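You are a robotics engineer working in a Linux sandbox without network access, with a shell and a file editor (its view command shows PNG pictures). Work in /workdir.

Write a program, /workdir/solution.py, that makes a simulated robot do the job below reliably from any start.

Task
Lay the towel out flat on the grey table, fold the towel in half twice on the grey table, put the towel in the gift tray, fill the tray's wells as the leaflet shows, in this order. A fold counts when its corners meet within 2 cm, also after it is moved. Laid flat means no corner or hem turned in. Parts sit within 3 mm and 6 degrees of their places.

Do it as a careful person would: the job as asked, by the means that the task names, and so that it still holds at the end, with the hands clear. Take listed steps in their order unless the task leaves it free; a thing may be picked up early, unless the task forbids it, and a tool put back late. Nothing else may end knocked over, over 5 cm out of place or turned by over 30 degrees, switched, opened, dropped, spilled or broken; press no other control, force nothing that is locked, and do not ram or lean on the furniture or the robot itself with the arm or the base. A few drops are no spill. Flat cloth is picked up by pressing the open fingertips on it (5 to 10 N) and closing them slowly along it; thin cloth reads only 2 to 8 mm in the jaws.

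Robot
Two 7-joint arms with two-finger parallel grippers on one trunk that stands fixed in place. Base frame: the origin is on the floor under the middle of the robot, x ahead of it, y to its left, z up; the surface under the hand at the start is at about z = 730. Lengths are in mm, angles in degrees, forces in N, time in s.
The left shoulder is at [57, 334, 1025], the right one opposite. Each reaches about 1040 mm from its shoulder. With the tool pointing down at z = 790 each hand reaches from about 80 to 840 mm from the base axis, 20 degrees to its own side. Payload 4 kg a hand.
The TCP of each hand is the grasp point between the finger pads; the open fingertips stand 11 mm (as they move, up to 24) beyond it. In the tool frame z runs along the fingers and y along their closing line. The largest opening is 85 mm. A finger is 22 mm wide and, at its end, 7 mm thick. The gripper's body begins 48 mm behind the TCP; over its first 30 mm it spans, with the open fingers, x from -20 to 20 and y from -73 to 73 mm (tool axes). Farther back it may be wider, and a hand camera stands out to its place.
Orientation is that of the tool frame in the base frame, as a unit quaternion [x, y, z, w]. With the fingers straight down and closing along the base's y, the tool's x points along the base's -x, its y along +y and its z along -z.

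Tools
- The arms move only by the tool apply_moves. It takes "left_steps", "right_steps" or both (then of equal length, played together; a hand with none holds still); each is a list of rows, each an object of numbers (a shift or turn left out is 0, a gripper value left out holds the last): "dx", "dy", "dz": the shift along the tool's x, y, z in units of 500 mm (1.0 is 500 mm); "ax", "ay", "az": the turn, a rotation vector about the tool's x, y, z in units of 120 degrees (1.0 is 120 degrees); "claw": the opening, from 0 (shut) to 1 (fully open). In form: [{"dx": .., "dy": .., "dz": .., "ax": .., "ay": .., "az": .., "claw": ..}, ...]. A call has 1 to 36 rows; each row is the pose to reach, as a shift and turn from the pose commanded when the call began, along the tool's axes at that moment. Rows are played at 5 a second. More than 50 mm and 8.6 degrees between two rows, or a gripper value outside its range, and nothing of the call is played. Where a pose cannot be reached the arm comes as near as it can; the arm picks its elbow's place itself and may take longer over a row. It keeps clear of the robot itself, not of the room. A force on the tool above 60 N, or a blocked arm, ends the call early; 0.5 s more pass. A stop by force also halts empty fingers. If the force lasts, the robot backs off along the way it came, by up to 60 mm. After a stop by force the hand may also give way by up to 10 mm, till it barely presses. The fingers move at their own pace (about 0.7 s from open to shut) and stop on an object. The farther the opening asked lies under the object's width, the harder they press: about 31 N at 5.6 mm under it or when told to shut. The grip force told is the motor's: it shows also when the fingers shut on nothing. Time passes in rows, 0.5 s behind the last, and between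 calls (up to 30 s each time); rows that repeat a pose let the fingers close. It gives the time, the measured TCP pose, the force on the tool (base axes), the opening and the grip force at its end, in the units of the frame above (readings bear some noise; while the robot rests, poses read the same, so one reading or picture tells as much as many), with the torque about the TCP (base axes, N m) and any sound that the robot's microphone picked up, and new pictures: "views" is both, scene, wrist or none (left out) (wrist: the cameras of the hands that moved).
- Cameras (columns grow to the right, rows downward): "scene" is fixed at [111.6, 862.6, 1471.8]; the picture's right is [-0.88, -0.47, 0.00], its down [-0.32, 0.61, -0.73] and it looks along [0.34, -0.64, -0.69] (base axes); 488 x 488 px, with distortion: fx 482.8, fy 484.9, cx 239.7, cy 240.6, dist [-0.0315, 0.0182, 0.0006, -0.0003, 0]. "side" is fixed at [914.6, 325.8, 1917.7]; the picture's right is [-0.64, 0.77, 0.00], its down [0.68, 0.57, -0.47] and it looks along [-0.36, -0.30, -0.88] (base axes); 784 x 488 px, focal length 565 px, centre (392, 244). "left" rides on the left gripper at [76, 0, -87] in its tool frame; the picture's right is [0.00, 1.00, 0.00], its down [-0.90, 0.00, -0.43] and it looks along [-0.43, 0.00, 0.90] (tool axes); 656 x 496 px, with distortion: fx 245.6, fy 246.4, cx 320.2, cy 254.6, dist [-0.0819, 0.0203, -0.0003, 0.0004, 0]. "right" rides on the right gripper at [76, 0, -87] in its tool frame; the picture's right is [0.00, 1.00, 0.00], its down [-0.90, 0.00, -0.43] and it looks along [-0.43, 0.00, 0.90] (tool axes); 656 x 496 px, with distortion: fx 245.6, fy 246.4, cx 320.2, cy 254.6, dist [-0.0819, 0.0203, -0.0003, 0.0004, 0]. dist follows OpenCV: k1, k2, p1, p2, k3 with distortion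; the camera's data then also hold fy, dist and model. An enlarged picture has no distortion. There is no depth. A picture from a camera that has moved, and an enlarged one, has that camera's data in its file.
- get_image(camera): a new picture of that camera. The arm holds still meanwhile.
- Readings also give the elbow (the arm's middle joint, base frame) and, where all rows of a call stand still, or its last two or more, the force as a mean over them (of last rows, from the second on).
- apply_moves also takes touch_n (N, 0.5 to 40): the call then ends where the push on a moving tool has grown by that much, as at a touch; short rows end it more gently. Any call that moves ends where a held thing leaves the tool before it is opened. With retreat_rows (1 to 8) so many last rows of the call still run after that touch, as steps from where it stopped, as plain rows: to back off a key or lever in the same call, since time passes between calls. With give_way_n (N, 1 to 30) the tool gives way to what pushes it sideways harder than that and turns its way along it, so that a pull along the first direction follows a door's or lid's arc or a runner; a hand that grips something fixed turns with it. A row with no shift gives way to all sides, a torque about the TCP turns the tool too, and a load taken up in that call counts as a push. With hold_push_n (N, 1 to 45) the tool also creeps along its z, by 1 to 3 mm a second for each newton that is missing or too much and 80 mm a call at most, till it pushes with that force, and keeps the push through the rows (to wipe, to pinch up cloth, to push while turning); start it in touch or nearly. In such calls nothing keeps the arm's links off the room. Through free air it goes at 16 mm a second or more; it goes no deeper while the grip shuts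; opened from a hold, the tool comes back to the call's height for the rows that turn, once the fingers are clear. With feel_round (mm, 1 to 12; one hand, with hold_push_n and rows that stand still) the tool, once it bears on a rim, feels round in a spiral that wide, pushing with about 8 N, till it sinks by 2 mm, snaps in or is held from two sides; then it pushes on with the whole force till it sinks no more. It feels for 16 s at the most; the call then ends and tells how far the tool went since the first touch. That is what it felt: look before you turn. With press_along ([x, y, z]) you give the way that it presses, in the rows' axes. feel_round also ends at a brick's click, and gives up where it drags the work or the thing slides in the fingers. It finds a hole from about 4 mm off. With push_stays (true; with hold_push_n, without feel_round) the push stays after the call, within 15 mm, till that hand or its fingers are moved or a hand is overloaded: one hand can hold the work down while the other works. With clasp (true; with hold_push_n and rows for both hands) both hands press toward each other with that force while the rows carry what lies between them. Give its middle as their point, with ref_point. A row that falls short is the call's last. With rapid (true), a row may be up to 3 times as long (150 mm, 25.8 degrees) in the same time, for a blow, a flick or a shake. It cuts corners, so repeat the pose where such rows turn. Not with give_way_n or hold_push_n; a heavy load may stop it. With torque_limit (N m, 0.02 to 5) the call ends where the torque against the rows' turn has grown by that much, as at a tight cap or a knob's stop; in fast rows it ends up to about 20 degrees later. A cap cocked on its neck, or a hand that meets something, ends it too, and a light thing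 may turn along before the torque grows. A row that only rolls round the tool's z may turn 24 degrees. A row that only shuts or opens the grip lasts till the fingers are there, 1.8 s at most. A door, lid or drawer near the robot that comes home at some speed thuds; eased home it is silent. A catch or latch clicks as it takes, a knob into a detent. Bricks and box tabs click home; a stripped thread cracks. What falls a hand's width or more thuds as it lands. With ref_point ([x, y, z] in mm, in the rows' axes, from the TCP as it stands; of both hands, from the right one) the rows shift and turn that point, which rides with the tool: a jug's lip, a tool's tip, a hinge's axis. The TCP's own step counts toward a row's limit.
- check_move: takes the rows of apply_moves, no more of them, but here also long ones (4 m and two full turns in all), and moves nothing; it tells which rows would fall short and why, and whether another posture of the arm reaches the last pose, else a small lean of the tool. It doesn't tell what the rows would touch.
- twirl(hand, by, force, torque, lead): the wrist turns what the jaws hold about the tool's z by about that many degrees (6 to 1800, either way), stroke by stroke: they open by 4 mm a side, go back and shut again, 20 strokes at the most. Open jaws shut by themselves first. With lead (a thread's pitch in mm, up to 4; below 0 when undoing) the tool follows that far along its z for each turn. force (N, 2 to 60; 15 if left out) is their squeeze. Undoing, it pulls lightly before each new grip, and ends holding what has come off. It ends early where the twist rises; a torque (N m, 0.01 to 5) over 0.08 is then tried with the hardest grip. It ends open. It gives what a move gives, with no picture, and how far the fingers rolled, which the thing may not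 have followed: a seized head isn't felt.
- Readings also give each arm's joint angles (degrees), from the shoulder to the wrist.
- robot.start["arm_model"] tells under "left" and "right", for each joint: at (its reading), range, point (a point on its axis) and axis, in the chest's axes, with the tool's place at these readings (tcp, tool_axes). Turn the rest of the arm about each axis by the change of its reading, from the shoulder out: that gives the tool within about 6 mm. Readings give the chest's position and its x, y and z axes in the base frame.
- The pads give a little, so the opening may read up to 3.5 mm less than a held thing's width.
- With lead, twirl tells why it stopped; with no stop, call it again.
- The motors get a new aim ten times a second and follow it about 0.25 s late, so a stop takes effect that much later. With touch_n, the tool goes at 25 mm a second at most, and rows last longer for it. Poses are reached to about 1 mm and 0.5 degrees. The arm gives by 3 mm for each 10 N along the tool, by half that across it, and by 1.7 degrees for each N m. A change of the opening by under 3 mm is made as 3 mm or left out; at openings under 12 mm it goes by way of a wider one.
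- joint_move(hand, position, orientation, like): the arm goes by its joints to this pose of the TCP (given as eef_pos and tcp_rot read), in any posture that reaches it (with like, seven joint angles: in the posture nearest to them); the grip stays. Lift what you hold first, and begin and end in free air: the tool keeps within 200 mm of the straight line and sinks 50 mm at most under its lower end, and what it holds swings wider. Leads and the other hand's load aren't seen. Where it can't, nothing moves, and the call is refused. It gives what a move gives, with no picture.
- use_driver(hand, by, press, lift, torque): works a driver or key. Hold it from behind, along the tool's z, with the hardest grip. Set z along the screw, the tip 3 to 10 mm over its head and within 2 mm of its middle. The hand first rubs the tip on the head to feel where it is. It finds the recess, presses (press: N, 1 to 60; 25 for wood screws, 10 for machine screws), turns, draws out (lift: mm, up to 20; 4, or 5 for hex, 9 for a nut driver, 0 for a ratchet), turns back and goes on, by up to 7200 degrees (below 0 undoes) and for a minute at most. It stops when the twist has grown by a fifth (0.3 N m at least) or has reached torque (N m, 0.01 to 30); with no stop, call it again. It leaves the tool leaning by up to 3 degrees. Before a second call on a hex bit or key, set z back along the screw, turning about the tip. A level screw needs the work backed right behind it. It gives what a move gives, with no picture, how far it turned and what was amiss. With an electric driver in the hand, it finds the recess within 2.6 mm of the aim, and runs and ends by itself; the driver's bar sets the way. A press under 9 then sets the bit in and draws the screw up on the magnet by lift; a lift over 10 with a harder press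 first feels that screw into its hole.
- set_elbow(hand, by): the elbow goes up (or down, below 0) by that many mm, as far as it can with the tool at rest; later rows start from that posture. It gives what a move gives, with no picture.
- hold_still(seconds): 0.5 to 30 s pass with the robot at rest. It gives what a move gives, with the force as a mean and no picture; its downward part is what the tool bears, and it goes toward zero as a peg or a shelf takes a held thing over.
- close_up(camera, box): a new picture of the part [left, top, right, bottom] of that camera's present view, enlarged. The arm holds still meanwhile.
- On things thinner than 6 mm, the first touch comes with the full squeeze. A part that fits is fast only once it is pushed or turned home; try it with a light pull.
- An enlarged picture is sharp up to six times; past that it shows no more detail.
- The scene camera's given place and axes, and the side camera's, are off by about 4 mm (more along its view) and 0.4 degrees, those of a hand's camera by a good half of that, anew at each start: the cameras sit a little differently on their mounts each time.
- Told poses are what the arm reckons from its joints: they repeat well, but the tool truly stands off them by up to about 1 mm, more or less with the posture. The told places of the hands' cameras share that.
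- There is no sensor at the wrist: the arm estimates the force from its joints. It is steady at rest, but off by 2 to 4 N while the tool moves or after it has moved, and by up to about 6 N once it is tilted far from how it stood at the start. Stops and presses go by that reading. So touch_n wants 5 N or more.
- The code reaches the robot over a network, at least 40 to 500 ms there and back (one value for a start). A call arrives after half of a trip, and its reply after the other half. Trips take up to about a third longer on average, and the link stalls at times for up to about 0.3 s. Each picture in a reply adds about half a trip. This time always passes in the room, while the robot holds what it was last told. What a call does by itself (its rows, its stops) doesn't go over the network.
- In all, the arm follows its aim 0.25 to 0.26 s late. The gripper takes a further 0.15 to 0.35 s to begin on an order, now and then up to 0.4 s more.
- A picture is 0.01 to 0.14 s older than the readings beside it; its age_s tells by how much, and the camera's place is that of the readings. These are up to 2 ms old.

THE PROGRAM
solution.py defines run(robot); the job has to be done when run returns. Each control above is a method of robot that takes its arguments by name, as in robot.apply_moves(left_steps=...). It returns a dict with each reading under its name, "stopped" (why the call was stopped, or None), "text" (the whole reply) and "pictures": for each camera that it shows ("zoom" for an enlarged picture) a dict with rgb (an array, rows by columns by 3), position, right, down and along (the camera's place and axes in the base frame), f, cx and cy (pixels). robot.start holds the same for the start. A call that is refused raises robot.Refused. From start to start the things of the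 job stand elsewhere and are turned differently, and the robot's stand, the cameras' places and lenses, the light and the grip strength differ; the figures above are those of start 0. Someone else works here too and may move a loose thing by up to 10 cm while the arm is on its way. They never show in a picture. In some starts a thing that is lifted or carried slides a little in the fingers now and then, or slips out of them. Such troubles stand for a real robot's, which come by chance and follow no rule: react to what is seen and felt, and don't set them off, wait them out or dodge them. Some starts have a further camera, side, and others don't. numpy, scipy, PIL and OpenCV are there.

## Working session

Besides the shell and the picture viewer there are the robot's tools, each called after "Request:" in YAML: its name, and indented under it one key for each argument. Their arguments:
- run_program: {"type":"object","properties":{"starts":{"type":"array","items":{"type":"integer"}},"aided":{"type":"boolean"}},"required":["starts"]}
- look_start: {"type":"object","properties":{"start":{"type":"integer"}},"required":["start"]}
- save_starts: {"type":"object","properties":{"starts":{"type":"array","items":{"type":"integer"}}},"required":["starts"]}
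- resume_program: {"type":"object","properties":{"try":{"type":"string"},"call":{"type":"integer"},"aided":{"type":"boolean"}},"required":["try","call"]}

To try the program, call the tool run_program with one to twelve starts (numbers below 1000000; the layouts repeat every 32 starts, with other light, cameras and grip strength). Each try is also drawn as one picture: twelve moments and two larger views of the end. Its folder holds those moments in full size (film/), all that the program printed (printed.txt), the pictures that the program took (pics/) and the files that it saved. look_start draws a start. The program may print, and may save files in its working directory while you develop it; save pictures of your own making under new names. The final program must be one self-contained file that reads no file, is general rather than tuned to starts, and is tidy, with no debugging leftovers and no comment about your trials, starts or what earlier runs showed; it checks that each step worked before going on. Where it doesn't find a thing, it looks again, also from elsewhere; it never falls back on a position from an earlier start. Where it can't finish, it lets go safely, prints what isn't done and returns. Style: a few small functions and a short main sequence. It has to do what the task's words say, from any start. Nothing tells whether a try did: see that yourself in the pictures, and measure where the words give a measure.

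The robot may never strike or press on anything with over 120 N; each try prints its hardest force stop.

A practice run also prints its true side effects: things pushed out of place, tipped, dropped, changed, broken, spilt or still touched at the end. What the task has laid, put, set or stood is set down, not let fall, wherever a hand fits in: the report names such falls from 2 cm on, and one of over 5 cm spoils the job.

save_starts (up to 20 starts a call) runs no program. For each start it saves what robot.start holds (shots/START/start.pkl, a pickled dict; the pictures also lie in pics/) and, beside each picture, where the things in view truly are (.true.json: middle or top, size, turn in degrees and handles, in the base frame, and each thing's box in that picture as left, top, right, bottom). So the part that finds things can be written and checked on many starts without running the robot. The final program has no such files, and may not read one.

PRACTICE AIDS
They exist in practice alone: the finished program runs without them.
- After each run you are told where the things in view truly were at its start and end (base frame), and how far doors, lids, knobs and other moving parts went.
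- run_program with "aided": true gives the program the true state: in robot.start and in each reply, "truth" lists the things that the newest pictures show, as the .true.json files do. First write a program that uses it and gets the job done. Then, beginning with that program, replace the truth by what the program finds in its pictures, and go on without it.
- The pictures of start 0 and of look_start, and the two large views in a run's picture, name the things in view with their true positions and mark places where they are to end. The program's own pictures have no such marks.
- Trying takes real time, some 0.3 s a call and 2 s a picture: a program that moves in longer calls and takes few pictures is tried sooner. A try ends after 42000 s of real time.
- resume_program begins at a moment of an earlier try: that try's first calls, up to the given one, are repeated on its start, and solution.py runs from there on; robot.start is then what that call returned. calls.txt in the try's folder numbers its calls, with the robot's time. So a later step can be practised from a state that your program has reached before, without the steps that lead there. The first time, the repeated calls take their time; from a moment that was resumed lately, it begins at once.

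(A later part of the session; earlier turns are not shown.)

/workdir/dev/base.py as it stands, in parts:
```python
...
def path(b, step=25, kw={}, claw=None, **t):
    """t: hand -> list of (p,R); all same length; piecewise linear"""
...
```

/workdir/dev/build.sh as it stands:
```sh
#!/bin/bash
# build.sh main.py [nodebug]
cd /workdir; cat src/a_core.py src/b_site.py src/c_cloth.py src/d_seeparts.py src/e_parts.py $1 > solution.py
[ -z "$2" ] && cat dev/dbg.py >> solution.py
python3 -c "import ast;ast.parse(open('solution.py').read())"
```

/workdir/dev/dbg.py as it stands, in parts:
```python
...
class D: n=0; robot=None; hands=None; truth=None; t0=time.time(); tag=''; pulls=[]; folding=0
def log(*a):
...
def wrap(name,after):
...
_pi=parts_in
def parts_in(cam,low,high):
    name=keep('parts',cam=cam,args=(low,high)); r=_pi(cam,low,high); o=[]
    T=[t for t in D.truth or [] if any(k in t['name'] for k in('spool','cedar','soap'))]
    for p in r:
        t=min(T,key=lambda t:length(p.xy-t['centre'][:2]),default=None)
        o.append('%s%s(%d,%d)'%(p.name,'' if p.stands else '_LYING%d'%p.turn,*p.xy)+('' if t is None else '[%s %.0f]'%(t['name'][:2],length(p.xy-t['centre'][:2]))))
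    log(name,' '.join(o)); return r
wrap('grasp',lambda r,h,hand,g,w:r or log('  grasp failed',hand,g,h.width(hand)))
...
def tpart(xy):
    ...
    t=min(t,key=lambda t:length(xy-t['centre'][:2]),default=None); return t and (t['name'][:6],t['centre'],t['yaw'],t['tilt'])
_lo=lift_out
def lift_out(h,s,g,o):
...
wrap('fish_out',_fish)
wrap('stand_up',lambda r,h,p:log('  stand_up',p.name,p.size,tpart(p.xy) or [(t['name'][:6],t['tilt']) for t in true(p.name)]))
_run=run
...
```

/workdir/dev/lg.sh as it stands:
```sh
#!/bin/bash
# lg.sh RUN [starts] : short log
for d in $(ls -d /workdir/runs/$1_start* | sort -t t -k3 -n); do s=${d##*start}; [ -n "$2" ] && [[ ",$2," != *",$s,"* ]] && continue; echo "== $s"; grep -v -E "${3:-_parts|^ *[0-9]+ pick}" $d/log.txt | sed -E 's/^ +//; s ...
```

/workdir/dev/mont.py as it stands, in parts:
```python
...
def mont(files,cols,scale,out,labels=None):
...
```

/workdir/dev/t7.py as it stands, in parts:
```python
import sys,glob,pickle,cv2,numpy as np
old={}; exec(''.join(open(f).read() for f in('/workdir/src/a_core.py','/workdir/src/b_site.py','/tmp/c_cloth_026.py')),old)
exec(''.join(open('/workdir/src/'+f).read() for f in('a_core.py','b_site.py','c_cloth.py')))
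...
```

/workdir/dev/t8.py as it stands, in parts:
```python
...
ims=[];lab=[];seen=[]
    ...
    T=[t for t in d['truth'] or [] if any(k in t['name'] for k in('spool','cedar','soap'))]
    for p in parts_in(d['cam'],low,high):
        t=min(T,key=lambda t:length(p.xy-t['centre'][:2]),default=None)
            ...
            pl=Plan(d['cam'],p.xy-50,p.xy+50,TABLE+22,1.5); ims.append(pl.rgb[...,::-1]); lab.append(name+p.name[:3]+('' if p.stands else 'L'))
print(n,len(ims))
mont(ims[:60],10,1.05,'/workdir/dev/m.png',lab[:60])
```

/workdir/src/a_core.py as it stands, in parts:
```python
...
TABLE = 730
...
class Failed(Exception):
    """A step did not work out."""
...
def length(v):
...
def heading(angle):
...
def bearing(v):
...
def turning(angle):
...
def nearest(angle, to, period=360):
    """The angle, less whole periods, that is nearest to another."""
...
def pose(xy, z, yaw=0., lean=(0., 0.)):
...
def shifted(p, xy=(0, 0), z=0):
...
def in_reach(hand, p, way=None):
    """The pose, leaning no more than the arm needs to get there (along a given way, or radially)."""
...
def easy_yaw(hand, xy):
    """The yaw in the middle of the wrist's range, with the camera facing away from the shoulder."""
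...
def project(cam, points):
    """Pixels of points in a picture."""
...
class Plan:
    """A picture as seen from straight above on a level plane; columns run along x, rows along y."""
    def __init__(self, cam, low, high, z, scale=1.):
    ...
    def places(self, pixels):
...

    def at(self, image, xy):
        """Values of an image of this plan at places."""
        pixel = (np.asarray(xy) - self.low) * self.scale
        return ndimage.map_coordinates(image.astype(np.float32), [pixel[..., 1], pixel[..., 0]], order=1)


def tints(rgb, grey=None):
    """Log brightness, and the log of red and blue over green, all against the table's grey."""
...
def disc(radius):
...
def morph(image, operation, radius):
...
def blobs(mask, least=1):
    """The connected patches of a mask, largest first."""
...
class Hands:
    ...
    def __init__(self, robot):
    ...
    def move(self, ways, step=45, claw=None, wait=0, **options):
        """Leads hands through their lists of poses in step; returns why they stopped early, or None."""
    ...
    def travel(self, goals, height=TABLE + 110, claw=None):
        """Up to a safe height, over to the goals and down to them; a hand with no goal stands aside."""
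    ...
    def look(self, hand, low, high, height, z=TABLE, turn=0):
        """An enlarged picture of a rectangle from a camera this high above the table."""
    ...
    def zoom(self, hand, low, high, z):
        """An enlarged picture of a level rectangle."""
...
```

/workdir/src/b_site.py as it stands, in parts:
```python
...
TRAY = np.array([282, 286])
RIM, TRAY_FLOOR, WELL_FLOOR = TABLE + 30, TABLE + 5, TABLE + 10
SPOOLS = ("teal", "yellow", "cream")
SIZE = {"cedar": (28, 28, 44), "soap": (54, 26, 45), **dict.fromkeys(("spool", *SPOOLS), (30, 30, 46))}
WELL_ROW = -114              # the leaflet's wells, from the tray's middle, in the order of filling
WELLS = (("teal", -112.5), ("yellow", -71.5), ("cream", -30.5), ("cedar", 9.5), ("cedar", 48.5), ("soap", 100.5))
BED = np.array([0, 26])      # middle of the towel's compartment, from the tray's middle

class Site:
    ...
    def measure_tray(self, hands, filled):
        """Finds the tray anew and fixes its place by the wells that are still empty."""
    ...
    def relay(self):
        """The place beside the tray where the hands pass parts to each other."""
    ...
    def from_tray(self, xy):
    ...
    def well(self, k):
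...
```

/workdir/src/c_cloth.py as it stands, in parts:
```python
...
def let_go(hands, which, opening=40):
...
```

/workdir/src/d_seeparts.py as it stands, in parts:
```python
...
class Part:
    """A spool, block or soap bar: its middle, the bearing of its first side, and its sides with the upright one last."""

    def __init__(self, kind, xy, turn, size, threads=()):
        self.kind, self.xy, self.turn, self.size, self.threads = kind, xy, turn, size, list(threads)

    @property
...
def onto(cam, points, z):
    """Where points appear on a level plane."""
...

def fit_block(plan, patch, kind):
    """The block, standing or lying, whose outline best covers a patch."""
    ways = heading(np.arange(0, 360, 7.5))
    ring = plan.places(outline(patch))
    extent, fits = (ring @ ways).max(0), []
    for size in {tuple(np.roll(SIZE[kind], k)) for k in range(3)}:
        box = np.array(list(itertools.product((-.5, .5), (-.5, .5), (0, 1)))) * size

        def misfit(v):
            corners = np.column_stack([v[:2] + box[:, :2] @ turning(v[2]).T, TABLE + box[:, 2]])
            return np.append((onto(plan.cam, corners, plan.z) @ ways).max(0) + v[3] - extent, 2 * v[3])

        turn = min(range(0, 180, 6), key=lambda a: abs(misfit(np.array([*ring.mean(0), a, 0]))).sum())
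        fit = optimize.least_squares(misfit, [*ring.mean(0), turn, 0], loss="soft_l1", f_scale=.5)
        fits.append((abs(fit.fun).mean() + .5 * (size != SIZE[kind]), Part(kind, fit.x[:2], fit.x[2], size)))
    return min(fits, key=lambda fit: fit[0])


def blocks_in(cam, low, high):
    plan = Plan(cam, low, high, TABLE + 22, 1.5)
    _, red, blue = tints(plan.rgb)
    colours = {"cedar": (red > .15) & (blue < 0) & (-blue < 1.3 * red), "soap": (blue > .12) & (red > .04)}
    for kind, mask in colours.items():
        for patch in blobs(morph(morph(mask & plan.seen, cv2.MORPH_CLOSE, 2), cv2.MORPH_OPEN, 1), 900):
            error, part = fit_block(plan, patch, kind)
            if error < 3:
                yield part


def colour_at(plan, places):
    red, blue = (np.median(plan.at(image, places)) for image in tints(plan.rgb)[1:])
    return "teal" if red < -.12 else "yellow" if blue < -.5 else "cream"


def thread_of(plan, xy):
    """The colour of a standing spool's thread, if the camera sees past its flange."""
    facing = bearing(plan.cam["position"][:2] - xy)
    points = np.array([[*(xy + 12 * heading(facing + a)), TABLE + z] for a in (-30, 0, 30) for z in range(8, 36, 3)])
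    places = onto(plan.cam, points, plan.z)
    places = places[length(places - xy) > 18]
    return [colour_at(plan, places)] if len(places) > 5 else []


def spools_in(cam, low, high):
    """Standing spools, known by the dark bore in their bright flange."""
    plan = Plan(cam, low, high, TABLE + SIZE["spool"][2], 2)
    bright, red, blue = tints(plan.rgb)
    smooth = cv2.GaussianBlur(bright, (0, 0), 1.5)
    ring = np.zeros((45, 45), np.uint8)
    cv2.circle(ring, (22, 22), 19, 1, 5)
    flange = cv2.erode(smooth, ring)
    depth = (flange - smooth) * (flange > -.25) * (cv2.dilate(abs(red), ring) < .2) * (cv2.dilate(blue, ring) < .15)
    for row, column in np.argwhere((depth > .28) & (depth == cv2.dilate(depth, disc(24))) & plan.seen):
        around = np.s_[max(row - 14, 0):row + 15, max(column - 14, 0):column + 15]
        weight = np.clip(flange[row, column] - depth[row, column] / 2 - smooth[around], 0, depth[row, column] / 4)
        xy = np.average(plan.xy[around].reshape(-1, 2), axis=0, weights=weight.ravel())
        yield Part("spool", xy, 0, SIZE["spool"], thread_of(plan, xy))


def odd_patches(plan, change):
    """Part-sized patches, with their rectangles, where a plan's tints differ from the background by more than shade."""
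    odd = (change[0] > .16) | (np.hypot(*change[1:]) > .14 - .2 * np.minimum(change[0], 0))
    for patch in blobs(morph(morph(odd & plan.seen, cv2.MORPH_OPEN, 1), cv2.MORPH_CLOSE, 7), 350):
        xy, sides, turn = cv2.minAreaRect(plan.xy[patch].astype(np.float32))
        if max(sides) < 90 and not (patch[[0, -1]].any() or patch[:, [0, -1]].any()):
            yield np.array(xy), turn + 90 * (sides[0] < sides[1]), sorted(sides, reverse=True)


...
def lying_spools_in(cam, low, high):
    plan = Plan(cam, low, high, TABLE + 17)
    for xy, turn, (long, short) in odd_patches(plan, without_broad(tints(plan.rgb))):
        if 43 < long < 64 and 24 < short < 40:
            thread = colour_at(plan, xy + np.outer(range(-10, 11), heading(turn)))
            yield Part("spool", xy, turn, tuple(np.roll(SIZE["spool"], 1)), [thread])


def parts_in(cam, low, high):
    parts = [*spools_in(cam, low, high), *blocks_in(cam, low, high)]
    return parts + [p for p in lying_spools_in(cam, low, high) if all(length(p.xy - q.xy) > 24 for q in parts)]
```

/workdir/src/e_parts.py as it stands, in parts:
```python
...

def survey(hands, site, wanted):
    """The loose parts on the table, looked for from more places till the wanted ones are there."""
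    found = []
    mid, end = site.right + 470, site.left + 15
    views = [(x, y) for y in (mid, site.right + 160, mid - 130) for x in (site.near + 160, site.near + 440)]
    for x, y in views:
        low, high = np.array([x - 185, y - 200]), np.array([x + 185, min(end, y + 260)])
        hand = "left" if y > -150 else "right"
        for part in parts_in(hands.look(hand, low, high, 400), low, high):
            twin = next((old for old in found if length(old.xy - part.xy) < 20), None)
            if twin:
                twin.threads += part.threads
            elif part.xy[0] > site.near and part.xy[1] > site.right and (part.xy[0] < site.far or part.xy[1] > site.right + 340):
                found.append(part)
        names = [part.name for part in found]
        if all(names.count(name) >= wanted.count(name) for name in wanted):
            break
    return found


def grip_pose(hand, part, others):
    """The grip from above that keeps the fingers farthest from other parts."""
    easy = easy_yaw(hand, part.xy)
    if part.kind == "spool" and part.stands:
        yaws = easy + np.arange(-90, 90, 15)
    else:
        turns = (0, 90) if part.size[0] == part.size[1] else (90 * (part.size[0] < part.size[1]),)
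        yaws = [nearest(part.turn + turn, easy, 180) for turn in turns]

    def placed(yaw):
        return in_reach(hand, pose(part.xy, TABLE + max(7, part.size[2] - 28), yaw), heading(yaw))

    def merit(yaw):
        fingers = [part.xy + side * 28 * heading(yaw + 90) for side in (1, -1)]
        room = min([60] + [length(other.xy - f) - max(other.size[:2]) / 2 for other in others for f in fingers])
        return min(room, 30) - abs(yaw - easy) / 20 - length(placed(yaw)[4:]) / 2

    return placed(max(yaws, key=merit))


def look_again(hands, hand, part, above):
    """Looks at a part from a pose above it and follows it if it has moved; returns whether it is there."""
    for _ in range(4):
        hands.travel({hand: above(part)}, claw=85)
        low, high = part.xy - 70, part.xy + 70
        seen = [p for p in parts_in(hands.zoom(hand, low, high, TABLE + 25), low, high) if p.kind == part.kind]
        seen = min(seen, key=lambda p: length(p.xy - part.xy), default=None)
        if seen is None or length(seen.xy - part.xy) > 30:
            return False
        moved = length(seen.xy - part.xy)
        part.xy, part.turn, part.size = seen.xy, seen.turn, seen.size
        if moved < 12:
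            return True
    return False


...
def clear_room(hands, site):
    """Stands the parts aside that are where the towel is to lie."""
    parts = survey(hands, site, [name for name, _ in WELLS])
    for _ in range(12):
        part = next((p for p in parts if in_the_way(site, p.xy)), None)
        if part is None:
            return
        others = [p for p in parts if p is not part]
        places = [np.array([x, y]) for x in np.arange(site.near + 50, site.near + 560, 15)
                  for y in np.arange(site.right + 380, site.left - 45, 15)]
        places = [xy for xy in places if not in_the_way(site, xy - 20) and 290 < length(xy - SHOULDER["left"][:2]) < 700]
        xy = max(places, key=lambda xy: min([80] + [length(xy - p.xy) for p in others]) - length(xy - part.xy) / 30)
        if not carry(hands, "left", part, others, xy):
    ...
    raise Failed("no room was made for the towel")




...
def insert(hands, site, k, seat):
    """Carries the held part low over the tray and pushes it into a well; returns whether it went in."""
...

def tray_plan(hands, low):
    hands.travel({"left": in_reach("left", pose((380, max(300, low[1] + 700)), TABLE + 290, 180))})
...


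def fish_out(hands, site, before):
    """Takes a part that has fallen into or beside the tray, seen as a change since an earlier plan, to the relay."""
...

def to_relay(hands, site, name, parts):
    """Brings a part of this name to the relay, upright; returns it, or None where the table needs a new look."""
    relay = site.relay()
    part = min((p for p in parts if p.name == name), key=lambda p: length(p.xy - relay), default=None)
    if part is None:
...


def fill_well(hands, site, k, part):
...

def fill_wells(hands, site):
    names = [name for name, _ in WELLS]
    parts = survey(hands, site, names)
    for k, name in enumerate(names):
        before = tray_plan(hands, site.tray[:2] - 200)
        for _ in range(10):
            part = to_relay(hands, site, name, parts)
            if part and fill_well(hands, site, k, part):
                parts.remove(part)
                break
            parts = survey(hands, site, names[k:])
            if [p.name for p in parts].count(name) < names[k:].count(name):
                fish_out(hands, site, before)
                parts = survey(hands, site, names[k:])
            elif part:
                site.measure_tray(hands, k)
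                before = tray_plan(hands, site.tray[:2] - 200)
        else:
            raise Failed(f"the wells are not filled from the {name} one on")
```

View /workdir/dev/m.png

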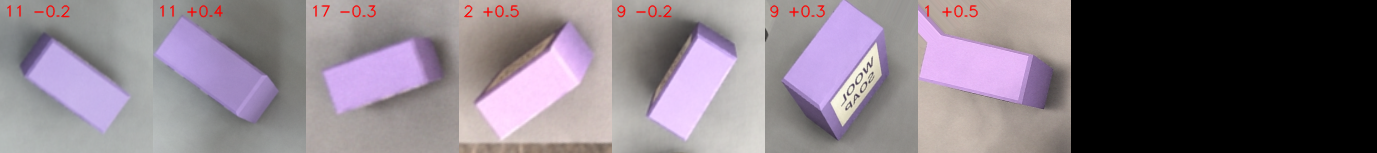

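```bash
cd /workdir; python3 - <<'E'
a=open('src/d_seeparts.py').read()
a=a.replace('''    def __init__(self, kind, xy, turn, size, threads=()):
        self.kind, self.xy, self.turn, self.size, self.threads = kind, xy, turn, size, list(threads)
''','''    def __init__(self, kind, xy, turn, size, threads=(), doubt=0.):
        self.kind, self.xy, self.turn, self.size, self.threads, self.doubt = kind, xy, turn, size, list(threads), doubt
''')
a=a.replace('''def fit_block(plan, patch, kind):
    """The block, standing or lying, whose outline best covers a patch."""''','''def fit_block(plan, patch, kind, fallen):
    """The block whose outline best covers a patch; it stands unless it may have fallen."""''')
a=a.replace("for k in range(3)}:","for k in range(3 if fallen else 1)}:")
a=a.replace('''        fits.append((abs(fit.fun).mean() + .5 * (size != SIZE[kind]), Part(kind, fit.x[:2], fit.x[2], size)))
    return min(fits, key=lambda fit: fit[0])
''','''        fits.append(Part(kind, fit.x[:2], fit.x[2], size, doubt=abs(fit.fun).mean() + .2 * (size != SIZE[kind])))
    return min(fits, key=lambda part: part.doubt)
''')
i=a.index('def blocks_in'); j=a.index('def colour_at')
a=a[:i]+'''def blocks_in(cam, low, high, fallen):
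    """Cedar blocks and soap bars: patches of their pale tint that are in good part of their full colour."""
    plan = Plan(cam, low, high, TABLE + 22, 1.5)
    _, red, blue = tints(plan.rgb)
    colours = {"cedar": [(red > full) & (blue < 0) & (-blue < 1.3 * red + .15 - full) for full in (.15, .05)],
               "soap": [(blue > .12) & (red > .04), (blue > .08) & (red > .03)]}
    for kind, masks in colours.items():
        full, pale = (blobs(morph(morph(mask & plan.seen, cv2.MORPH_CLOSE, 2), cv2.MORPH_OPEN, 1), 900) for mask in masks)
        for core in full:
            patches = [core] + [patch for patch in pale if patch[core].any()]
            part = min((fit_block(plan, patch, kind, fallen) for patch in patches), key=lambda part: part.doubt)
            if part.doubt < 3 and plan.shows_whole(core):
                yield part


'''+a[j:]
a=a.replace('''    ring = np.zeros((45, 45), np.uint8)
    cv2.circle(ring, (22, 22), 19, 1, 5)
    flange = cv2.erode(smooth, ring)
''','''    ring = cv2.circle(np.zeros((49, 49), np.uint8), (24, 24), 19, 1, 9)
    flange = cv2.erode(np.where(plan.seen, smooth, -1), ring)
''')
a=a.replace(" & (depth == cv2.dilate(depth, disc(24))) & plan.seen):"," & (depth == cv2.dilate(depth, disc(24)))):")
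a=a.replace("and not (patch[[0, -1]].any() or patch[:, [0, -1]].any()):","and plan.shows_whole(patch):")
a=a.replace("tuple(np.roll(SIZE[\"spool\"], 1)), [thread])","tuple(np.roll(SIZE[\"spool\"], 1)), [thread], 3)")
i=a.index('def parts_in')
a=a[:i]+'''def parts_in(cam, low, high, fallen):
    parts = [*spools_in(cam, low, high), *blocks_in(cam, low, high, fallen)]
    lying = lying_spools_in(cam, low, high) if fallen else []
    return parts + [p for p in lying if all(length(p.xy - q.xy) > 24 for q in parts)]


'''
open('src/d_seeparts.py','w').write(a)
a=open('src/a_core.py').read()
a=a.replace('''    def at(self, image, xy):''','''    def shows_whole(self, patch):
        return not (morph(np.pad(patch, 1), cv2.MORPH_DILATE, 2) & ~np.pad(self.seen, 1)).any()

    def at(self, image, xy):''')
open('src/a_core.py','w').write(a)
a=open('dev/t8.py').read()
a=a.replace("parts_in(d['cam'],low,high)","R").replace("    for p in R:","""    R=parts_in(d['cam'],low,high,len(sys.argv)>2)
    for t in T:
        c=np.array(t['centre']); px=project(d['cam'],[c,c+(0,0,22)])
        if (c[:2]>low+35).all() and (c[:2]<high-35).all() and (px>40).all() and (px<(616,370)).all() and t['tilt']<9 and c[2]<758 and not any(length(p.xy-c[:2])<12 for p in R):
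            if any(s==st and k=='miss' and length(xy-c[:2])<25 for s,k,xy in seen): continue
            seen.append((st,'miss',c[:2])); ims.append(Plan(d['cam'],c[:2]-50,c[:2]+50,752,1.5).rgb[...,::-1]); lab.append('MISS'+f.split('/')[-2].replace('_start','.')[1:]+f.split('/')[-1][:3])
    for p in R:
        if p.kind!='spool' and min(length(p.xy-t['centre'][:2]) for t in T or [dict(centre=[0,0])])<12: E.append(p.doubt)""").replace("n=0\n","n=0;E=[]\n").replace("print(n,len(ims))","print(n,len(ims),np.percentile(E,[50,90,97,100]))")
open('dev/t8.py','w').write(a)
E
cd dev; python3 t8.py
```

```text
477 14 [0.3808694  2.17345488 2.88426054 2.99549079]
```

View /workdir/dev/m.png

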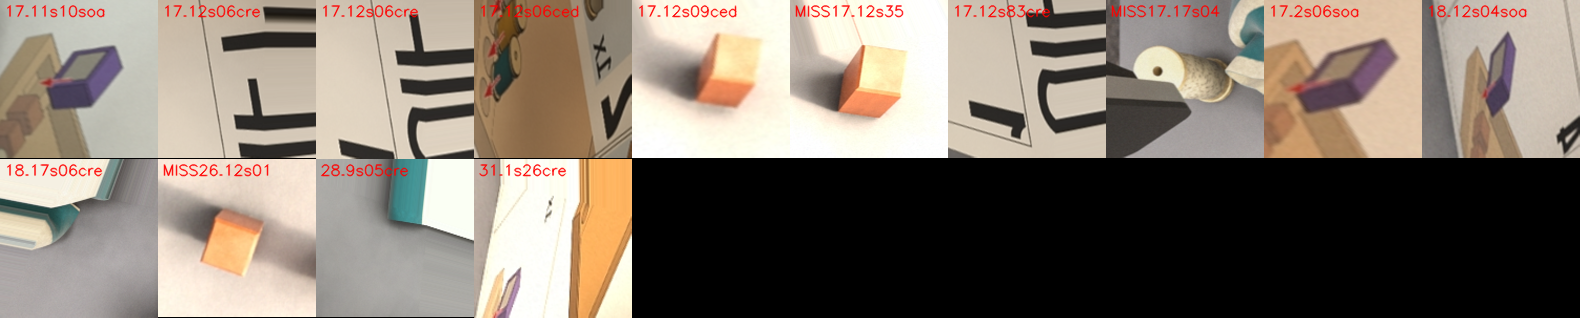

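```bash
cd /workdir; cat > /tmp/f.py <<'E'
import sys,glob,pickle,cv2,numpy as np
sys.path.insert(0,'/workdir/dev')
exec(''.join(open('/workdir/src/'+f).read() for f in('a_core.py','b_site.py','c_cloth.py','d_seeparts.py')))
from mont import mont
ims=[]
for f in ['017_start12/s35','026_start12/s01','017_start12/s17','017_start2/s02','028_start17/s01','028_start11/s02']:
    d=pickle.load(open('/workdir/runs/%s_parts.pkl'%f,'rb')); low,high=d['args']
    plan=Plan(d['cam'],low,high,752,1.5); b,r,bl=tints(plan.rgb)
    for t in d['truth']:
        c=np.array(t.get('centre',[0,0,0]),float)
        if any(k in t['name'] for k in('cedar','yellow','cream')) and (c[:2]>low).all() and (c[:2]<high).all():
            p=onto(d['cam'],np.array([c+(0,0,22 if 'cedar' in t['name'] else -5)]),752)
            print(f,t['name'][:6],[round(float(plan.at(m,p)[0]),2) for m in(b,r,bl)],[int(plan.at(plan.rgb[...,k],p)[0]) for k in range(3)],np.median(plan.rgb,(0,1)))
for f in ['018_start17/s06','028_start9/s05']:
    d=pickle.load(open('/workdir/runs/%s_parts.pkl'%f,'rb')); low,high=d['args']; plan=Plan(d['cam'],low,high,776,2); im=plan.rgb[...,::-1].copy(); im[~plan.seen,2]=0
    for p in spools_in(d['cam'],low,high): cv2.circle(im,tuple(int(v) for v in (p.xy-low)*2),19,(0,0,255))
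    ims.append(im)
mont(ims,3,1,'/workdir/dev/m.png')
E
python3 /tmp/f.py
```

```text
017_start12/s35 cedar  [-0.05, 0.05, -0.21] [254, 240, 183] [254. 253. 238.]
026_start12/s01 cedar  [-0.13, 0.19, -0.33] [255, 195, 129] [241. 224. 208.]
026_start12/s01 cream  [0.12, -0.07, 0.07] [255, 255, 255] [241. 224. 208.]
017_start12/s17 cedar  [0.0, 0.0, 0.0] [0, 0, 0] [253. 245. 225.]
017_start12/s17 cedar  [-0.11, 0.1, -0.23] [251, 219, 162] [253. 245. 225.]
017_start12/s17 cream  [0.02, -0.02, 0.07] [252, 251, 253] [253. 245. 225.]
017_start2/s02 cedar  [0.36, 0.02, -0.02] [238, 216, 199] [151. 133. 122.]
017_start2/s02 cedar  [0.22, 0.17, -0.13] [240, 186, 153] [151. 133. 122.]
017_start2/s02 yellow [-0.46, 0.36, -1.3] [144, 91, 19] [151. 133. 122.]
028_start17/s01 cedar  [-0.24, 0.5, -0.39] [208, 119, 77] [158. 150. 148.]
028_start17/s01 cedar  [-0.15, 0.45, -0.34] [216, 130, 89] [158. 150. 148.]
028_start17/s01 yellow [0.37, 0.03, -0.21] [238, 221, 173] [158. 150. 148.]
028_start17/s01 cream  [0.42, -0.01, -0.08] [241, 233, 212] [158. 150. 148.]
028_start11/s02 yellow [0.45, -0.04, -0.04] [235, 250, 239] [154. 157. 154.]
```

View /workdir/dev/m.png

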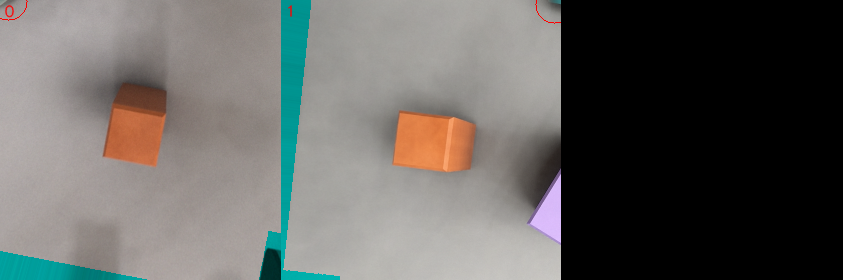

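```bash
cd /workdir; python3 - <<'E'
a=open('src/d_seeparts.py').read()
i=a.index('def blocks_in'); j=a.index('def colour_at')
a=a[:i]+'''def blocks_in(cam, low, high, fallen):
    """Cedar blocks and soap bars: patches of their colour, with or without the faces that the light has paled."""
    plan = Plan(cam, low, high, TABLE + 22, 1.5)
    bright, red, blue = tints(plan.rgb)
    glare = morph(bright, cv2.MORPH_TOPHAT, 30) > .2
    colours = {"cedar": ((red > .15) & (blue < 0) & (-blue < 1.3 * red), red - blue > .17),
               "soap": ((blue > .12) & (red > .04), red + 2 * blue > .18)}
    for kind, (full, pale) in colours.items():
        cores, *wider = (blobs(morph(morph(mask, cv2.MORPH_CLOSE, 2), cv2.MORPH_OPEN, 2), 400)
                         for mask in (full, full | pale, full | pale | glare))
        for core in filter(plan.shows_whole, cores):
            patches = [core] + [patch for patch in sum(wider, []) if patch[core].any()]
            part = min((fit_block(plan, patch, kind, fallen) for patch in patches), key=lambda part: part.doubt)
            if part.doubt < 2.5:
                yield part


'''+a[j:]
a=a.replace("flange = cv2.erode(np.where(plan.seen, smooth, -1), ring)","flange = cv2.erode(np.where(plan.seen, smooth, -1), ring, borderValue=-1)")
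open('src/d_seeparts.py','w').write(a)
E
cd dev; time python3 t8.py
```

```text
477 6 [0.4022751  0.87941587 2.10412029 2.49679025]
real	3m10.595s
user	2m57.094s
sys	0m14.606s
```

View /workdir/dev/m.png

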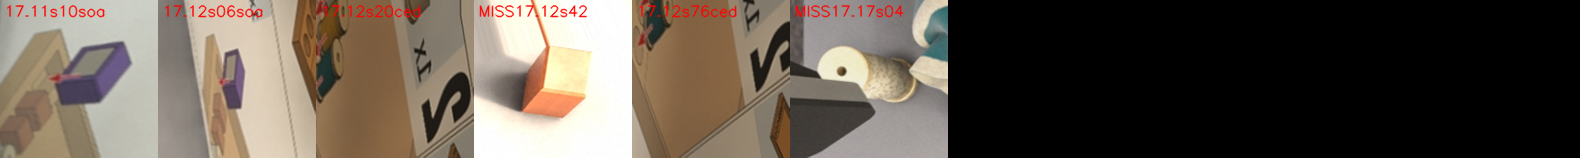

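```bash
cd /workdir; python3 - <<'E'
a=open('src/e_parts.py').read()
i=a.index('def survey'); j=a.index('def grip_pose')
a=a[:i]+'''def is_loose(site, part):
    """Whether a part is on the free table, not in the tray, on the leaflet or past an edge."""
    (x, y), margin = part.xy, 0 if part.stands else 35
    return x > site.near + margin and site.right < y < site.left - margin and (x < site.far or y > site.right + 340)


def lacks(parts, wanted):
    names = [part.name for part in parts]
    return any(names.count(name) < wanted.count(name) for name in wanted)


def survey(hands, site, wanted, fallen=False):
    """The loose parts on the table, looked for from more places till the wanted ones stand there."""
    found = []
    for y, x in itertools.product(site.right + np.array([470, 160, 340]), site.near + np.array([160, 440])):
        low, high = np.array([x - 185, y - 200]), np.array([x + 185, min(site.left + 15, y + 260)])
        for part in parts_in(hands.look("left" if y > -150 else "right", low, high, 400), low, high, fallen):
            twins = [old for old in found if length(old.xy - part.xy) < 22]
            best = min(twins + [part], key=lambda p: p.doubt)
            best.threads = sum((p.threads for p in twins), part.threads)
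            found = [p for p in found if p not in twins] + [best] * int(is_loose(site, best))
        if not lacks([part for part in found if part.stands], wanted):
            break
    return found


'''+a[j:]
a=a.replace("seen = [p for p in parts_in(hands.zoom(hand, low, high, TABLE + 25), low, high) if p.kind == part.kind]\n        seen = min(seen, key=lambda p: length(p.xy - part.xy), default=None)",
"seen = parts_in(hands.zoom(hand, low, high, TABLE + 25), low, high, not part.stands)\n        seen = min((p for p in seen if p.kind == part.kind), key=lambda p: length(p.xy - part.xy), default=None)")
a=a.replace("""            parts = survey(hands, site, [name for name, _ in WELLS])
""","""            parts = survey(hands, site, NAMES, True)
""").replace("parts = survey(hands, site, [name for name, _ in WELLS])","parts = survey(hands, site, NAMES)")
a=a.replace("key=lambda p: length(p.xy - relay), default=None)","key=lambda p: (not p.stands, length(p.xy - relay)), default=None)")
i=a.index('def fill_wells')
a=a[:i]+'''def fill_wells(hands, site):
    parts = survey(hands, site, NAMES)
    for k, name in enumerate(NAMES):
        before = tray_plan(hands, site.tray[:2] - 200)
        for _ in range(10):
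            part = to_relay(hands, site, name, parts)
            if part and fill_well(hands, site, k, part):
                parts.remove(part)
                break
            parts = survey(hands, site, NAMES[k:], True)
            if lacks(parts, [name] * NAMES[k:].count(name)):
                fish_out(hands, site, before)
                parts = survey(hands, site, NAMES[k:], True)
            elif part:
                site.measure_tray(hands, k)
                before = tray_plan(hands, site.tray[:2] - 200)
        else:
            raise Failed(f"the wells are not filled from the {name} one on")


'''
open('src/e_parts.py','w').write(a)
a=open('src/b_site.py').read()
a=a.replace('''WELL_ROW = -114              # the leaflet's wells, from the tray's middle, in the order of filling
WELLS = (("teal", -112.5), ("yellow", -71.5), ("cream", -30.5), ("cedar", 9.5), ("cedar", 48.5), ("soap", 100.5))
''','''NAMES = (*SPOOLS, "cedar", "cedar", "soap")                          # the leaflet's order of filling
WELLS = tuple(zip(NAMES, (-112.5, -71.5, -30.5, 9.5, 48.5, 100.5)))  # their wells, along the row
WELL_ROW = -114              # the row, from the tray's middle
''')
open('src/b_site.py','w').write(a)
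a=open('dev/dbg.py').read()
a=a.replace("def parts_in(cam,low,high):","def parts_in(cam,low,high,fallen):").replace("r=_pi(cam,low,high);","r=_pi(cam,low,high,fallen);").replace("log(name,' '.join(o)); return r","(o and log(name,' '.join(o))); return r")
open('dev/dbg.py','w').write(a)
E
dev/build.sh dev/x7.py
```

```text
(no output)
```

Request:
resume_program:
  try: "025_start1"
  call: 134
  aided: true

```text
start 1: the program ran to its end; ended at 913 s after 324 calls; force stops 0; side effects: none; picture: runs/032_start1/film.png
truly, at the start (base frame, mm): towel middle [557.0, -58.0, 751.0], its own corners [[573.0, 53.0, 731.0], [525.0, -92.0, 731.0], [456.0, -161.0, 741.0], [654.0, -21.0, 731.0]], 20% lying open; grey table top [615.0, -45.0, 730.0], turned -90.0 degrees; gift tray top [475.0, -349.0, 735.0], turned -90.0 degrees; cedar block middle [347.0, 434.0, 752.0], turned 171.0 degrees; cedar block middle [622.0, 221.0, 752.0], turned 43.0 degrees; soap bar middle [709.0, 178.0, 752.0], turned -76.0 degrees; teal mending spool middle [532.0, 305.0, 753.0], turned -134.0 degrees; yellow mending spool middle [347.0, 288.0, 753.0], turned -57.0 degrees; cream mending spool middle [633.0, 308.0, 753.0], turned 132.0 degrees; gift tray middle [475.0, -375.0, 745.0], turned -90.0 degrees; gift tray leaflet middle [774.0, -142.0, 863.0], turned -79.0 degrees
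truly, at the end (base frame, mm): towel middle [496.0, -365.0, 742.0], its own corners [[562.0, -271.0, 740.0], [570.0, -279.0, 738.0], [567.0, -273.0, 737.0], [567.0, -272.0, 739.0]], 23% lying open; grey table top [615.0, -45.0, 730.0], turned -90.0 degrees; gift tray top [475.0, -349.0, 735.0], turned -90.0 degrees; cedar block middle [347.0, 434.0, 752.0], turned 171.0 degrees; cedar block middle [738.0, 264.0, 752.0], turned 48.0 degrees; soap bar middle [709.0, 178.0, 752.0], turned -76.0 degrees; teal mending spool middle [456.0, -333.0, 753.0], turned 12.0 degrees; yellow mending spool middle [347.0, 355.0, 753.0], turned -44.0 degrees; cream mending spool middle [632.0, 354.0, 753.0], turned 137.0 degrees; gift tray middle [475.0, -375.0, 745.0], turned -90.0 degrees; hand wheel middle [350.0, -660.0, 761.0], turned 90.0 degrees; gift tray leaflet middle [774.0, -142.0, 863.0], turned -79.0 degrees; stretcher middle [530.0, -632.0, 747.0], turned 0.0 degrees; loom beam middle [524.0, -690.0, 743.0], turned -90.0 degrees; thumb nut middle [350.0, -730.0, 736.0], turned -90.0 degrees; cross rail middle [530.0, -748.0, 736.0], turned 0.0 degrees
```

```bash
cd /workdir; dev/lg.sh 032 | head -40; cd dev; python3 tm.py 032 fish 0.9 0,4
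```

```text
== 1
298 tray [477.5,-374.9,-0.2] match 1.15 contrast 1.00
301 s01 0.25 [139,219,189,196] blunt 36 open 0.22 
301 in tray True [[145.0,175.6],[92.8,114.7]]
342 well 0 [360.8,-487.8] c 1.00
348 well 0 [362.4,-492.0] c 0.82
380 fill 0 False
409 lift_out [488.2,-357.7] 147 [64.5,56.3] ('teal m',[476.0,-343.0,754.0],178.0,89)
420 s17_fish
472 s30_fish
526 s43_fish
580 s56_fish
631 s69_fish
681 s82_fish
732 s95_fish
783 s108_fish
839 s121_fish
890 s134_fish
912 CRASH Failed('the wells are not filled from the teal one on') [('run',1342),('run',1205),('fill_wells',1197)]
912 END real 636
```

View /workdir/dev/m.png

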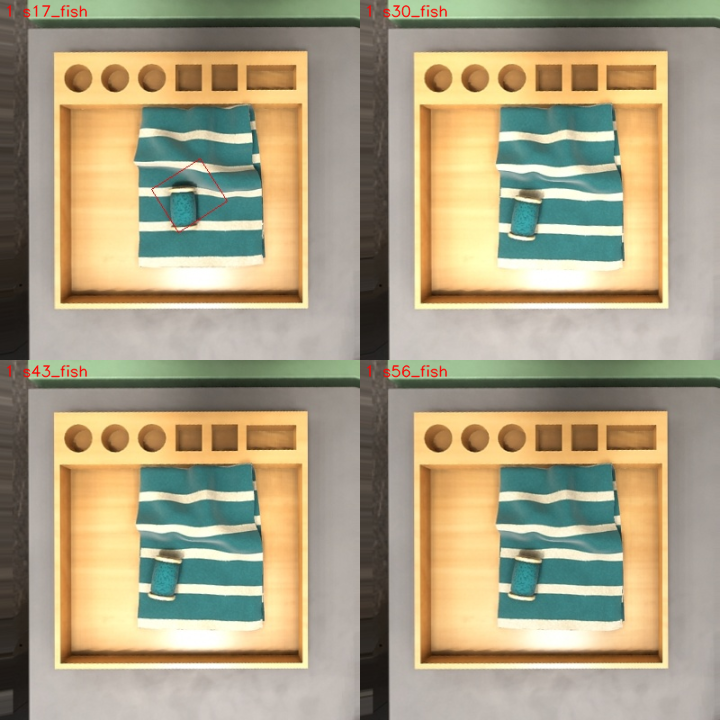

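```bash
cd /workdir; cat > /tmp/ls.py <<'E'
def lying_spool_in(cam, low, high, z, name):
    """The likeliest lying spool: thread of its colour with an edge on either side, between two bright flanges."""
    plan = Plan(cam, low, high, z)
    maps = tints(plan.rgb)
    slopes, best = np.stack(np.gradient(maps, axis=(2, 1)), -1), None
    thread = (colours(*maps[1:]) == name) & plan.seen
    grid = np.dstack(np.meshgrid(np.arange(-30, 31), np.arange(-30, 31)))
    for turn in range(0, 180, 6):
        def mean(image, along, aside, half):
            box = (abs(grid @ turning(turn) - (along, aside)) < half).all(-1)
            return cv2.filter2D(image.astype(np.float32), -1, box / box.sum())

        on, off = (np.tanh(12 * length(np.moveaxis(slopes @ way, 0, -1))) for way in turning(turn).T)
        sides, ends = (cv2.dilate(np.maximum(a - b, 0), disc(2)) for a, b in ((off, on), (on, off)))
        pale = maps[0] + np.minimum(maps[2], 0)
        marks = [mean(thread, 0, 0, (16, 10))]
        for sign in (1, -1):
            flange = mean(pale, 21 * sign, 0, (1.5, 11)) - mean(pale, 13 * sign, 0, (3, 10))
            marks += [mean(sides, 0, 13 * sign, (16, 1)), mean(ends, 23 * sign, 0, (1, 12)), np.clip(.5 + 2 * flange, 0, 1)]
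        _, match, _, at = cv2.minMaxLoc(np.prod(marks, axis=0))
        if best is None or 4 - match < best.doubt:
            best = Part("spool", plan.places(at)[0], turn, tuple(np.roll(SIZE["spool"], 1)), [name], 4 - match)
    return best
def colours(red, blue):
    return np.where(red < -.12, "teal", np.where(blue < -.6, "yellow", "cream"))
E
cat > /tmp/f.py <<'E'
import sys,glob,pickle,cv2,numpy as np,time
sys.path.insert(0,'/workdir/dev')
exec(''.join(open('/workdir/src/'+f).read() for f in('a_core.py','b_site.py','c_cloth.py','d_seeparts.py'))+open('/tmp/ls.py').read())
from mont import mont
ims=[];lab=[]
for f,k in [('s17','after'),('s30','after'),('s43','after'),('s17','before')]:
    d=pickle.load(open('/workdir/runs/032_start1/%s_fish.pkl'%f,'rb')); low=d['low']+50; t=time.time()
    p=lying_spool_in(d[k],low,low+300,755,'teal'); im=Plan(d[k],low,low+300,755,2).rgb[...,::-1].copy()
    cv2.polylines(im,[cv2.boxPoints((tuple(2*(p.xy-low)),(100,68),p.turn)).astype(np.int32)],True,(0,0,255)); ims.append(im[130:560,120:480]); lab.append('%.2f %.1fs'%(4-p.doubt,time.time()-t))
mont(ims,4,1,'/workdir/dev/m.png',lab)
E
python3 /tmp/f.py
```

```text
(no output)
```

View /workdir/dev/m.png

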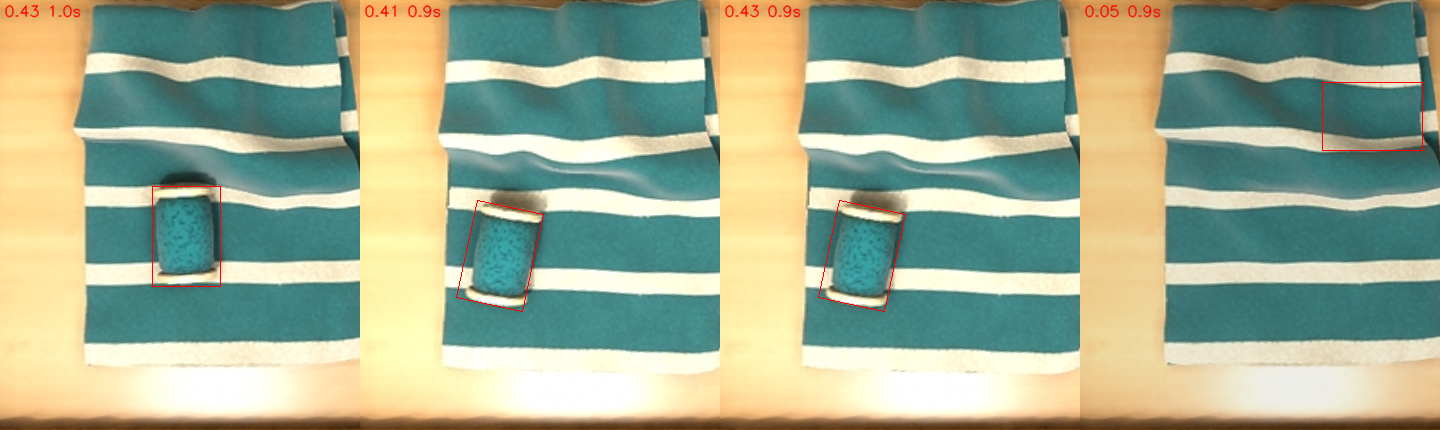

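```bash
cd /workdir; python3 - <<'E'
a=open('src/d_seeparts.py').read()
i=a.index('def colour_at'); j=a.index('def spools_in')
a=a[:i]+'''def thread_of(plan, xy):
    """The colour of a standing spool's thread, if the camera sees past its flange."""
    facing = bearing(plan.cam["position"][:2] - xy)
    points = np.array([[*(xy + 12 * heading(facing + a)), TABLE + z] for a in (-30, 0, 30) for z in range(8, 36, 3)])
    places = onto(plan.cam, points, plan.z)
    places = places[length(places - xy) > 18]
    if len(places) < 6:
        return []
    red, blue = (np.median(plan.at(image, places)) for image in tints(plan.rgb)[1:])
    return ["teal" if red < -.12 else "yellow" if blue < -.5 else "cream"]


'''+a[j:]
i=a.index('def odd_patches')
a=a[:i]+'''def lying_spools_in(cam, low, high, name, others):
    """The spool of this colour if it lies: thread with an edge on either side, between two pale flanges."""
    plan = Plan(cam, low, high, TABLE + 20)
    maps = bright, red, blue = tints(plan.rgb)
    thread = {"teal": red < -.12, "yellow": blue < -.7, "cream": (abs(red) < .2) & (abs(blue + .22) < .25)}[name]
    thread &= np.all([plan.seen] + [length(plan.xy - part.xy) > 22 for part in others], axis=0)
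    slopes, pale = np.stack(np.gradient(maps, axis=(2, 1)), -1), bright + np.minimum(blue, 0)
    grid, matches = np.dstack(np.meshgrid(np.arange(-30, 31), np.arange(-30, 31))), []

    def mean(image, turn, middle, half):
        box = (abs(grid @ turning(turn) - middle) < half).all(-1)
        return cv2.filter2D(image.astype(np.float32), -1, box / box.sum())

    for turn in range(0, 180, 6):
        on, off = (np.tanh(12 * np.linalg.norm(slopes @ way, axis=0)) for way in turning(turn).T)
        sides, ends = (morph(np.maximum(edge, 0), cv2.MORPH_DILATE, 2) for edge in (off - on, on - off))
        match = mean(thread, turn, (0, 0), (16, 10))
        for s in (1, -1):
            flange = mean(pale, turn, (21 * s, 0), (1.5, 11)) - mean(pale, turn, (13 * s, 0), (3, 10))
            match *= mean(sides, turn, (0, 13 * s), (16, 1)) * mean(ends, turn, (23 * s, 0), (1, 12))
            match *= np.clip(.5 + 2 * flange, 0, 1)
        matches.append((match.max(), turn, plan.xy.reshape(-1, 2)[match.argmax()]))
    match, turn, xy = max(matches, key=lambda found: found[0])
    D.spool = match
    if match > .1:
        yield Part("spool", xy, turn, tuple(np.roll(SIZE["spool"], 1)), [name], 1 - match)


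def parts_in(cam, low, high, fallen):
    """The parts that a picture shows in a rectangle; only those named as fallen may lie."""
    parts = [*spools_in(cam, low, high), *blocks_in(cam, low, high, fallen)]
    return parts + [p for name in SPOOLS if name in fallen for p in lying_spools_in(cam, low, high, name, parts)]


'''
a=a.replace("for k in range(3 if fallen else 1)}","for k in range(3 if kind in fallen else 1)}")
open('src/d_seeparts.py','w').write(a)

a=open('src/e_parts.py').read()
a=a.replace('''    (x, y), margin = part.xy, 0 if part.stands else 35
    return x > site.near + margin and site.right < y < site.left - margin and (x < site.far or y > site.right + 340)
''','''    x, y = part.xy
    return x > site.near and site.right < y < site.left and (x < site.far or y > site.right + 340)
''')
a=a.replace('''def lacks(parts, wanted):
    names = [part.name for part in parts]
    return any(names.count(name) < wanted.count(name) for name in wanted)
''','''def lacking(parts, wanted):
    names = [part.name for part in parts]
    return [name for name in wanted if names.count(name) < wanted.count(name)]
''')
a=a.replace("def survey(hands, site, wanted, fallen=False):","def survey(hands, site, wanted, fallen=()):").replace("till the wanted ones stand there","till the wanted ones are there")
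a=a.replace("if not lacks([part for part in found if part.stands], wanted):","if not lacking(found, wanted):")
a=a.replace("low, high, not part.stands)","low, high, () if part.stands else [part.name])")
a=a.replace("parts = survey(hands, site, NAMES, True)","fallen.add(part.name)\n            parts = survey(hands, site, NAMES, fallen)")
a=a.replace('''    parts = survey(hands, site, NAMES)
    for _ in range(12):''','''    parts, fallen = survey(hands, site, NAMES), set()
    for _ in range(12):''')
i=a.index('def tray_plan'); j=a.index('def to_relay')
a=a[:i]+'''def fallen_in_tray(hands, site, k):
    """The part meant for a well if it has fallen into or onto the tray, seen last from right above it."""
    part, middle, kind = None, site.tray[:2], "spool" if NAMES[k] in SPOOLS else NAMES[k]
    for height in (400, 330):
        low, high = middle - 200, middle + 200
        parts = [p for p in parts_in(hands.look("right", low, high, height), low, high, [NAMES[k]])
                 if p.kind == kind and (abs(site.from_tray(p.xy)) < TRAY / 2 + 10).all()
                 and all(length(p.xy - site.well(j)) > 18 for j in range(k))]
        if not parts:
            break
        part = min(parts, key=lambda p: p.doubt)
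        middle = part.xy
    return part


def fish_out(hands, site, part):
    """Takes a part out of the tray, with the fingers clear of the walls, and sets it down at the relay."""
    inside = site.from_tray(part.xy)
    on_strip, round_top = inside[1] < WELL_ROW + 25, part.kind == "spool" and part.stands

    def merit(way):
        fingers = inside + np.outer((1, -1), (way[1] / 2 + 16) * heading(way[0] + 90 - site.tray[2]))
        room = abs(fingers[:, 1] - WELL_ROW).min() - 25 if on_strip else ((135, 111) - abs(fingers - BED)).min() - 5
        return min(room, 0) - way[1] / 9

    turn = site.tray[2] if round_top else part.turn
    yaw, width = max((turn, part.size[1]), (turn + 90, part.size[0]), key=merit)
    yaw = nearest(yaw, easy_yaw("right", part.xy), 180)
    grip = in_reach("right", pose(part.xy, RIM + 5 if on_strip else TRAY_FLOOR + 14, yaw), heading(yaw))
    hands.travel({"right": shifted(grip, z=55)}, claw=width + 20)
    hands.move({"right": grip}, step=5, touch_n=6)
    hands.grip(["right"], 18)
    if hands.width("right") > 22:
        high, down = RIM + 60 - grip[2], pose(site.relay(), grip[2], yaw, grip[4:])
        if not hands.move({"right": [shifted(grip, z=high), shifted(down, z=high), shifted(down, z=10)]}, step=25):
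            hands.move({"right": shifted(down, z=TABLE + 2 - grip[2])}, step=3, touch_n=5)
    let_go(hands, ["right"], width + 20)


'''+a[j:]
i=a.index('def fill_wells')
a=a[:i]+'''def fill_wells(hands, site):
    parts = survey(hands, site, NAMES)
    for k, name in enumerate(NAMES):
        for _ in range(10):
            part = to_relay(hands, site, name, parts)
            if part and fill_well(hands, site, k, part):
                parts.remove(part)
                break
            if part:
                site.measure_tray(hands, k)
            fallen = fallen_in_tray(hands, site, k)
            if fallen:
                fish_out(hands, site, fallen)
            parts = survey(hands, site, NAMES[k:], [name])
        else:
            raise Failed(f"the wells are not filled from the {name} one on")


'''
open('src/e_parts.py','w').write(a)

a=open('dev/dbg.py').read()
i=a.index('_lo=lift_out'); j=a.index("wrap('stand_up'")
a=a[:i]+'''_fi=fish_out
def fish_out(h,s,p):
    log('  fish',p.name,p.xy,'%d'%p.turn,np.array(p.size),'%.2f'%p.doubt,tpart(p.xy)); _fi(h,s,p)
'''+a[j:]
a=a.replace("args=(low,high)); r=_pi(cam,low,high,fallen);","args=(low,high),fallen=list(fallen)); D.spool=0; r=_pi(cam,low,high,fallen);").replace("(o and log(name,' '.join(o)))","((o or D.spool) and log(name,' '.join(o),'m%.2f'%D.spool if D.spool else ''))")
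open('dev/dbg.py','w').write(a)
E
dev/build.sh dev/x7.py
```

```text
(no output)
```

Request:
resume_program:
  try: "025_start1"
  call: 134
  aided: true

```text
start 1: the program ran to its end; ended at 1669 s after 696 calls; force stops 0; side effects: none; picture: runs/033_start1/film.png
truly, at the start (base frame, mm): towel middle [557.0, -58.0, 751.0], its own corners [[573.0, 53.0, 731.0], [525.0, -92.0, 731.0], [456.0, -161.0, 741.0], [654.0, -21.0, 731.0]], 20% lying open; grey table top [615.0, -45.0, 730.0], turned -90.0 degrees; gift tray top [475.0, -349.0, 735.0], turned -90.0 degrees; cedar block middle [347.0, 434.0, 752.0], turned 171.0 degrees; cedar block middle [622.0, 221.0, 752.0], turned 43.0 degrees; soap bar middle [709.0, 178.0, 752.0], turned -76.0 degrees; teal mending spool middle [532.0, 305.0, 753.0], turned -134.0 degrees; yellow mending spool middle [347.0, 288.0, 753.0], turned -57.0 degrees; cream mending spool middle [633.0, 308.0, 753.0], turned 132.0 degrees; gift tray middle [475.0, -375.0, 745.0], turned -90.0 degrees; gift tray leaflet middle [774.0, -142.0, 863.0], turned -79.0 degrees
truly, at the end (base frame, mm): towel middle [494.0, -367.0, 742.0], its own corners [[563.0, -275.0, 740.0], [569.0, -283.0, 738.0], [567.0, -276.0, 737.0], [567.0, -275.0, 739.0]], 23% lying open; grey table top [615.0, -45.0, 730.0], turned -90.0 degrees; gift tray top [474.0, -350.0, 735.0], turned -90.0 degrees; cedar block middle [484.0, -491.0, 762.0], turned 91.0 degrees; cedar block middle [524.0, -491.0, 762.0], turned -90.0 degrees; soap bar middle [576.0, -490.0, 762.0], turned -90.0 degrees; teal mending spool middle [361.0, -491.0, 763.0], turned 157.0 degrees; yellow mending spool middle [402.0, -491.0, 763.0],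 turned -82.0 degrees; cream mending spool middle [442.0, -491.0, 763.0], turned 113.0 degrees; gift tray middle [474.0, -376.0, 745.0], turned -90.0 degrees; stretcher middle [530.0, -632.0, 747.0], turned 0.0 degrees; loom beam middle [524.0, -690.0, 743.0], turned -90.0 degrees; cross rail middle [530.0, -748.0, 736.0], turned 0.0 degrees; hand wheel middle [350.0, -660.0, 761.0], turned 90.0 degrees; keeper strip middle [530.0, -800.0, 735.0], turned -90.0 degrees; thumb nut middle [350.0, -730.0, 736.0], turned -90.0 degrees
```

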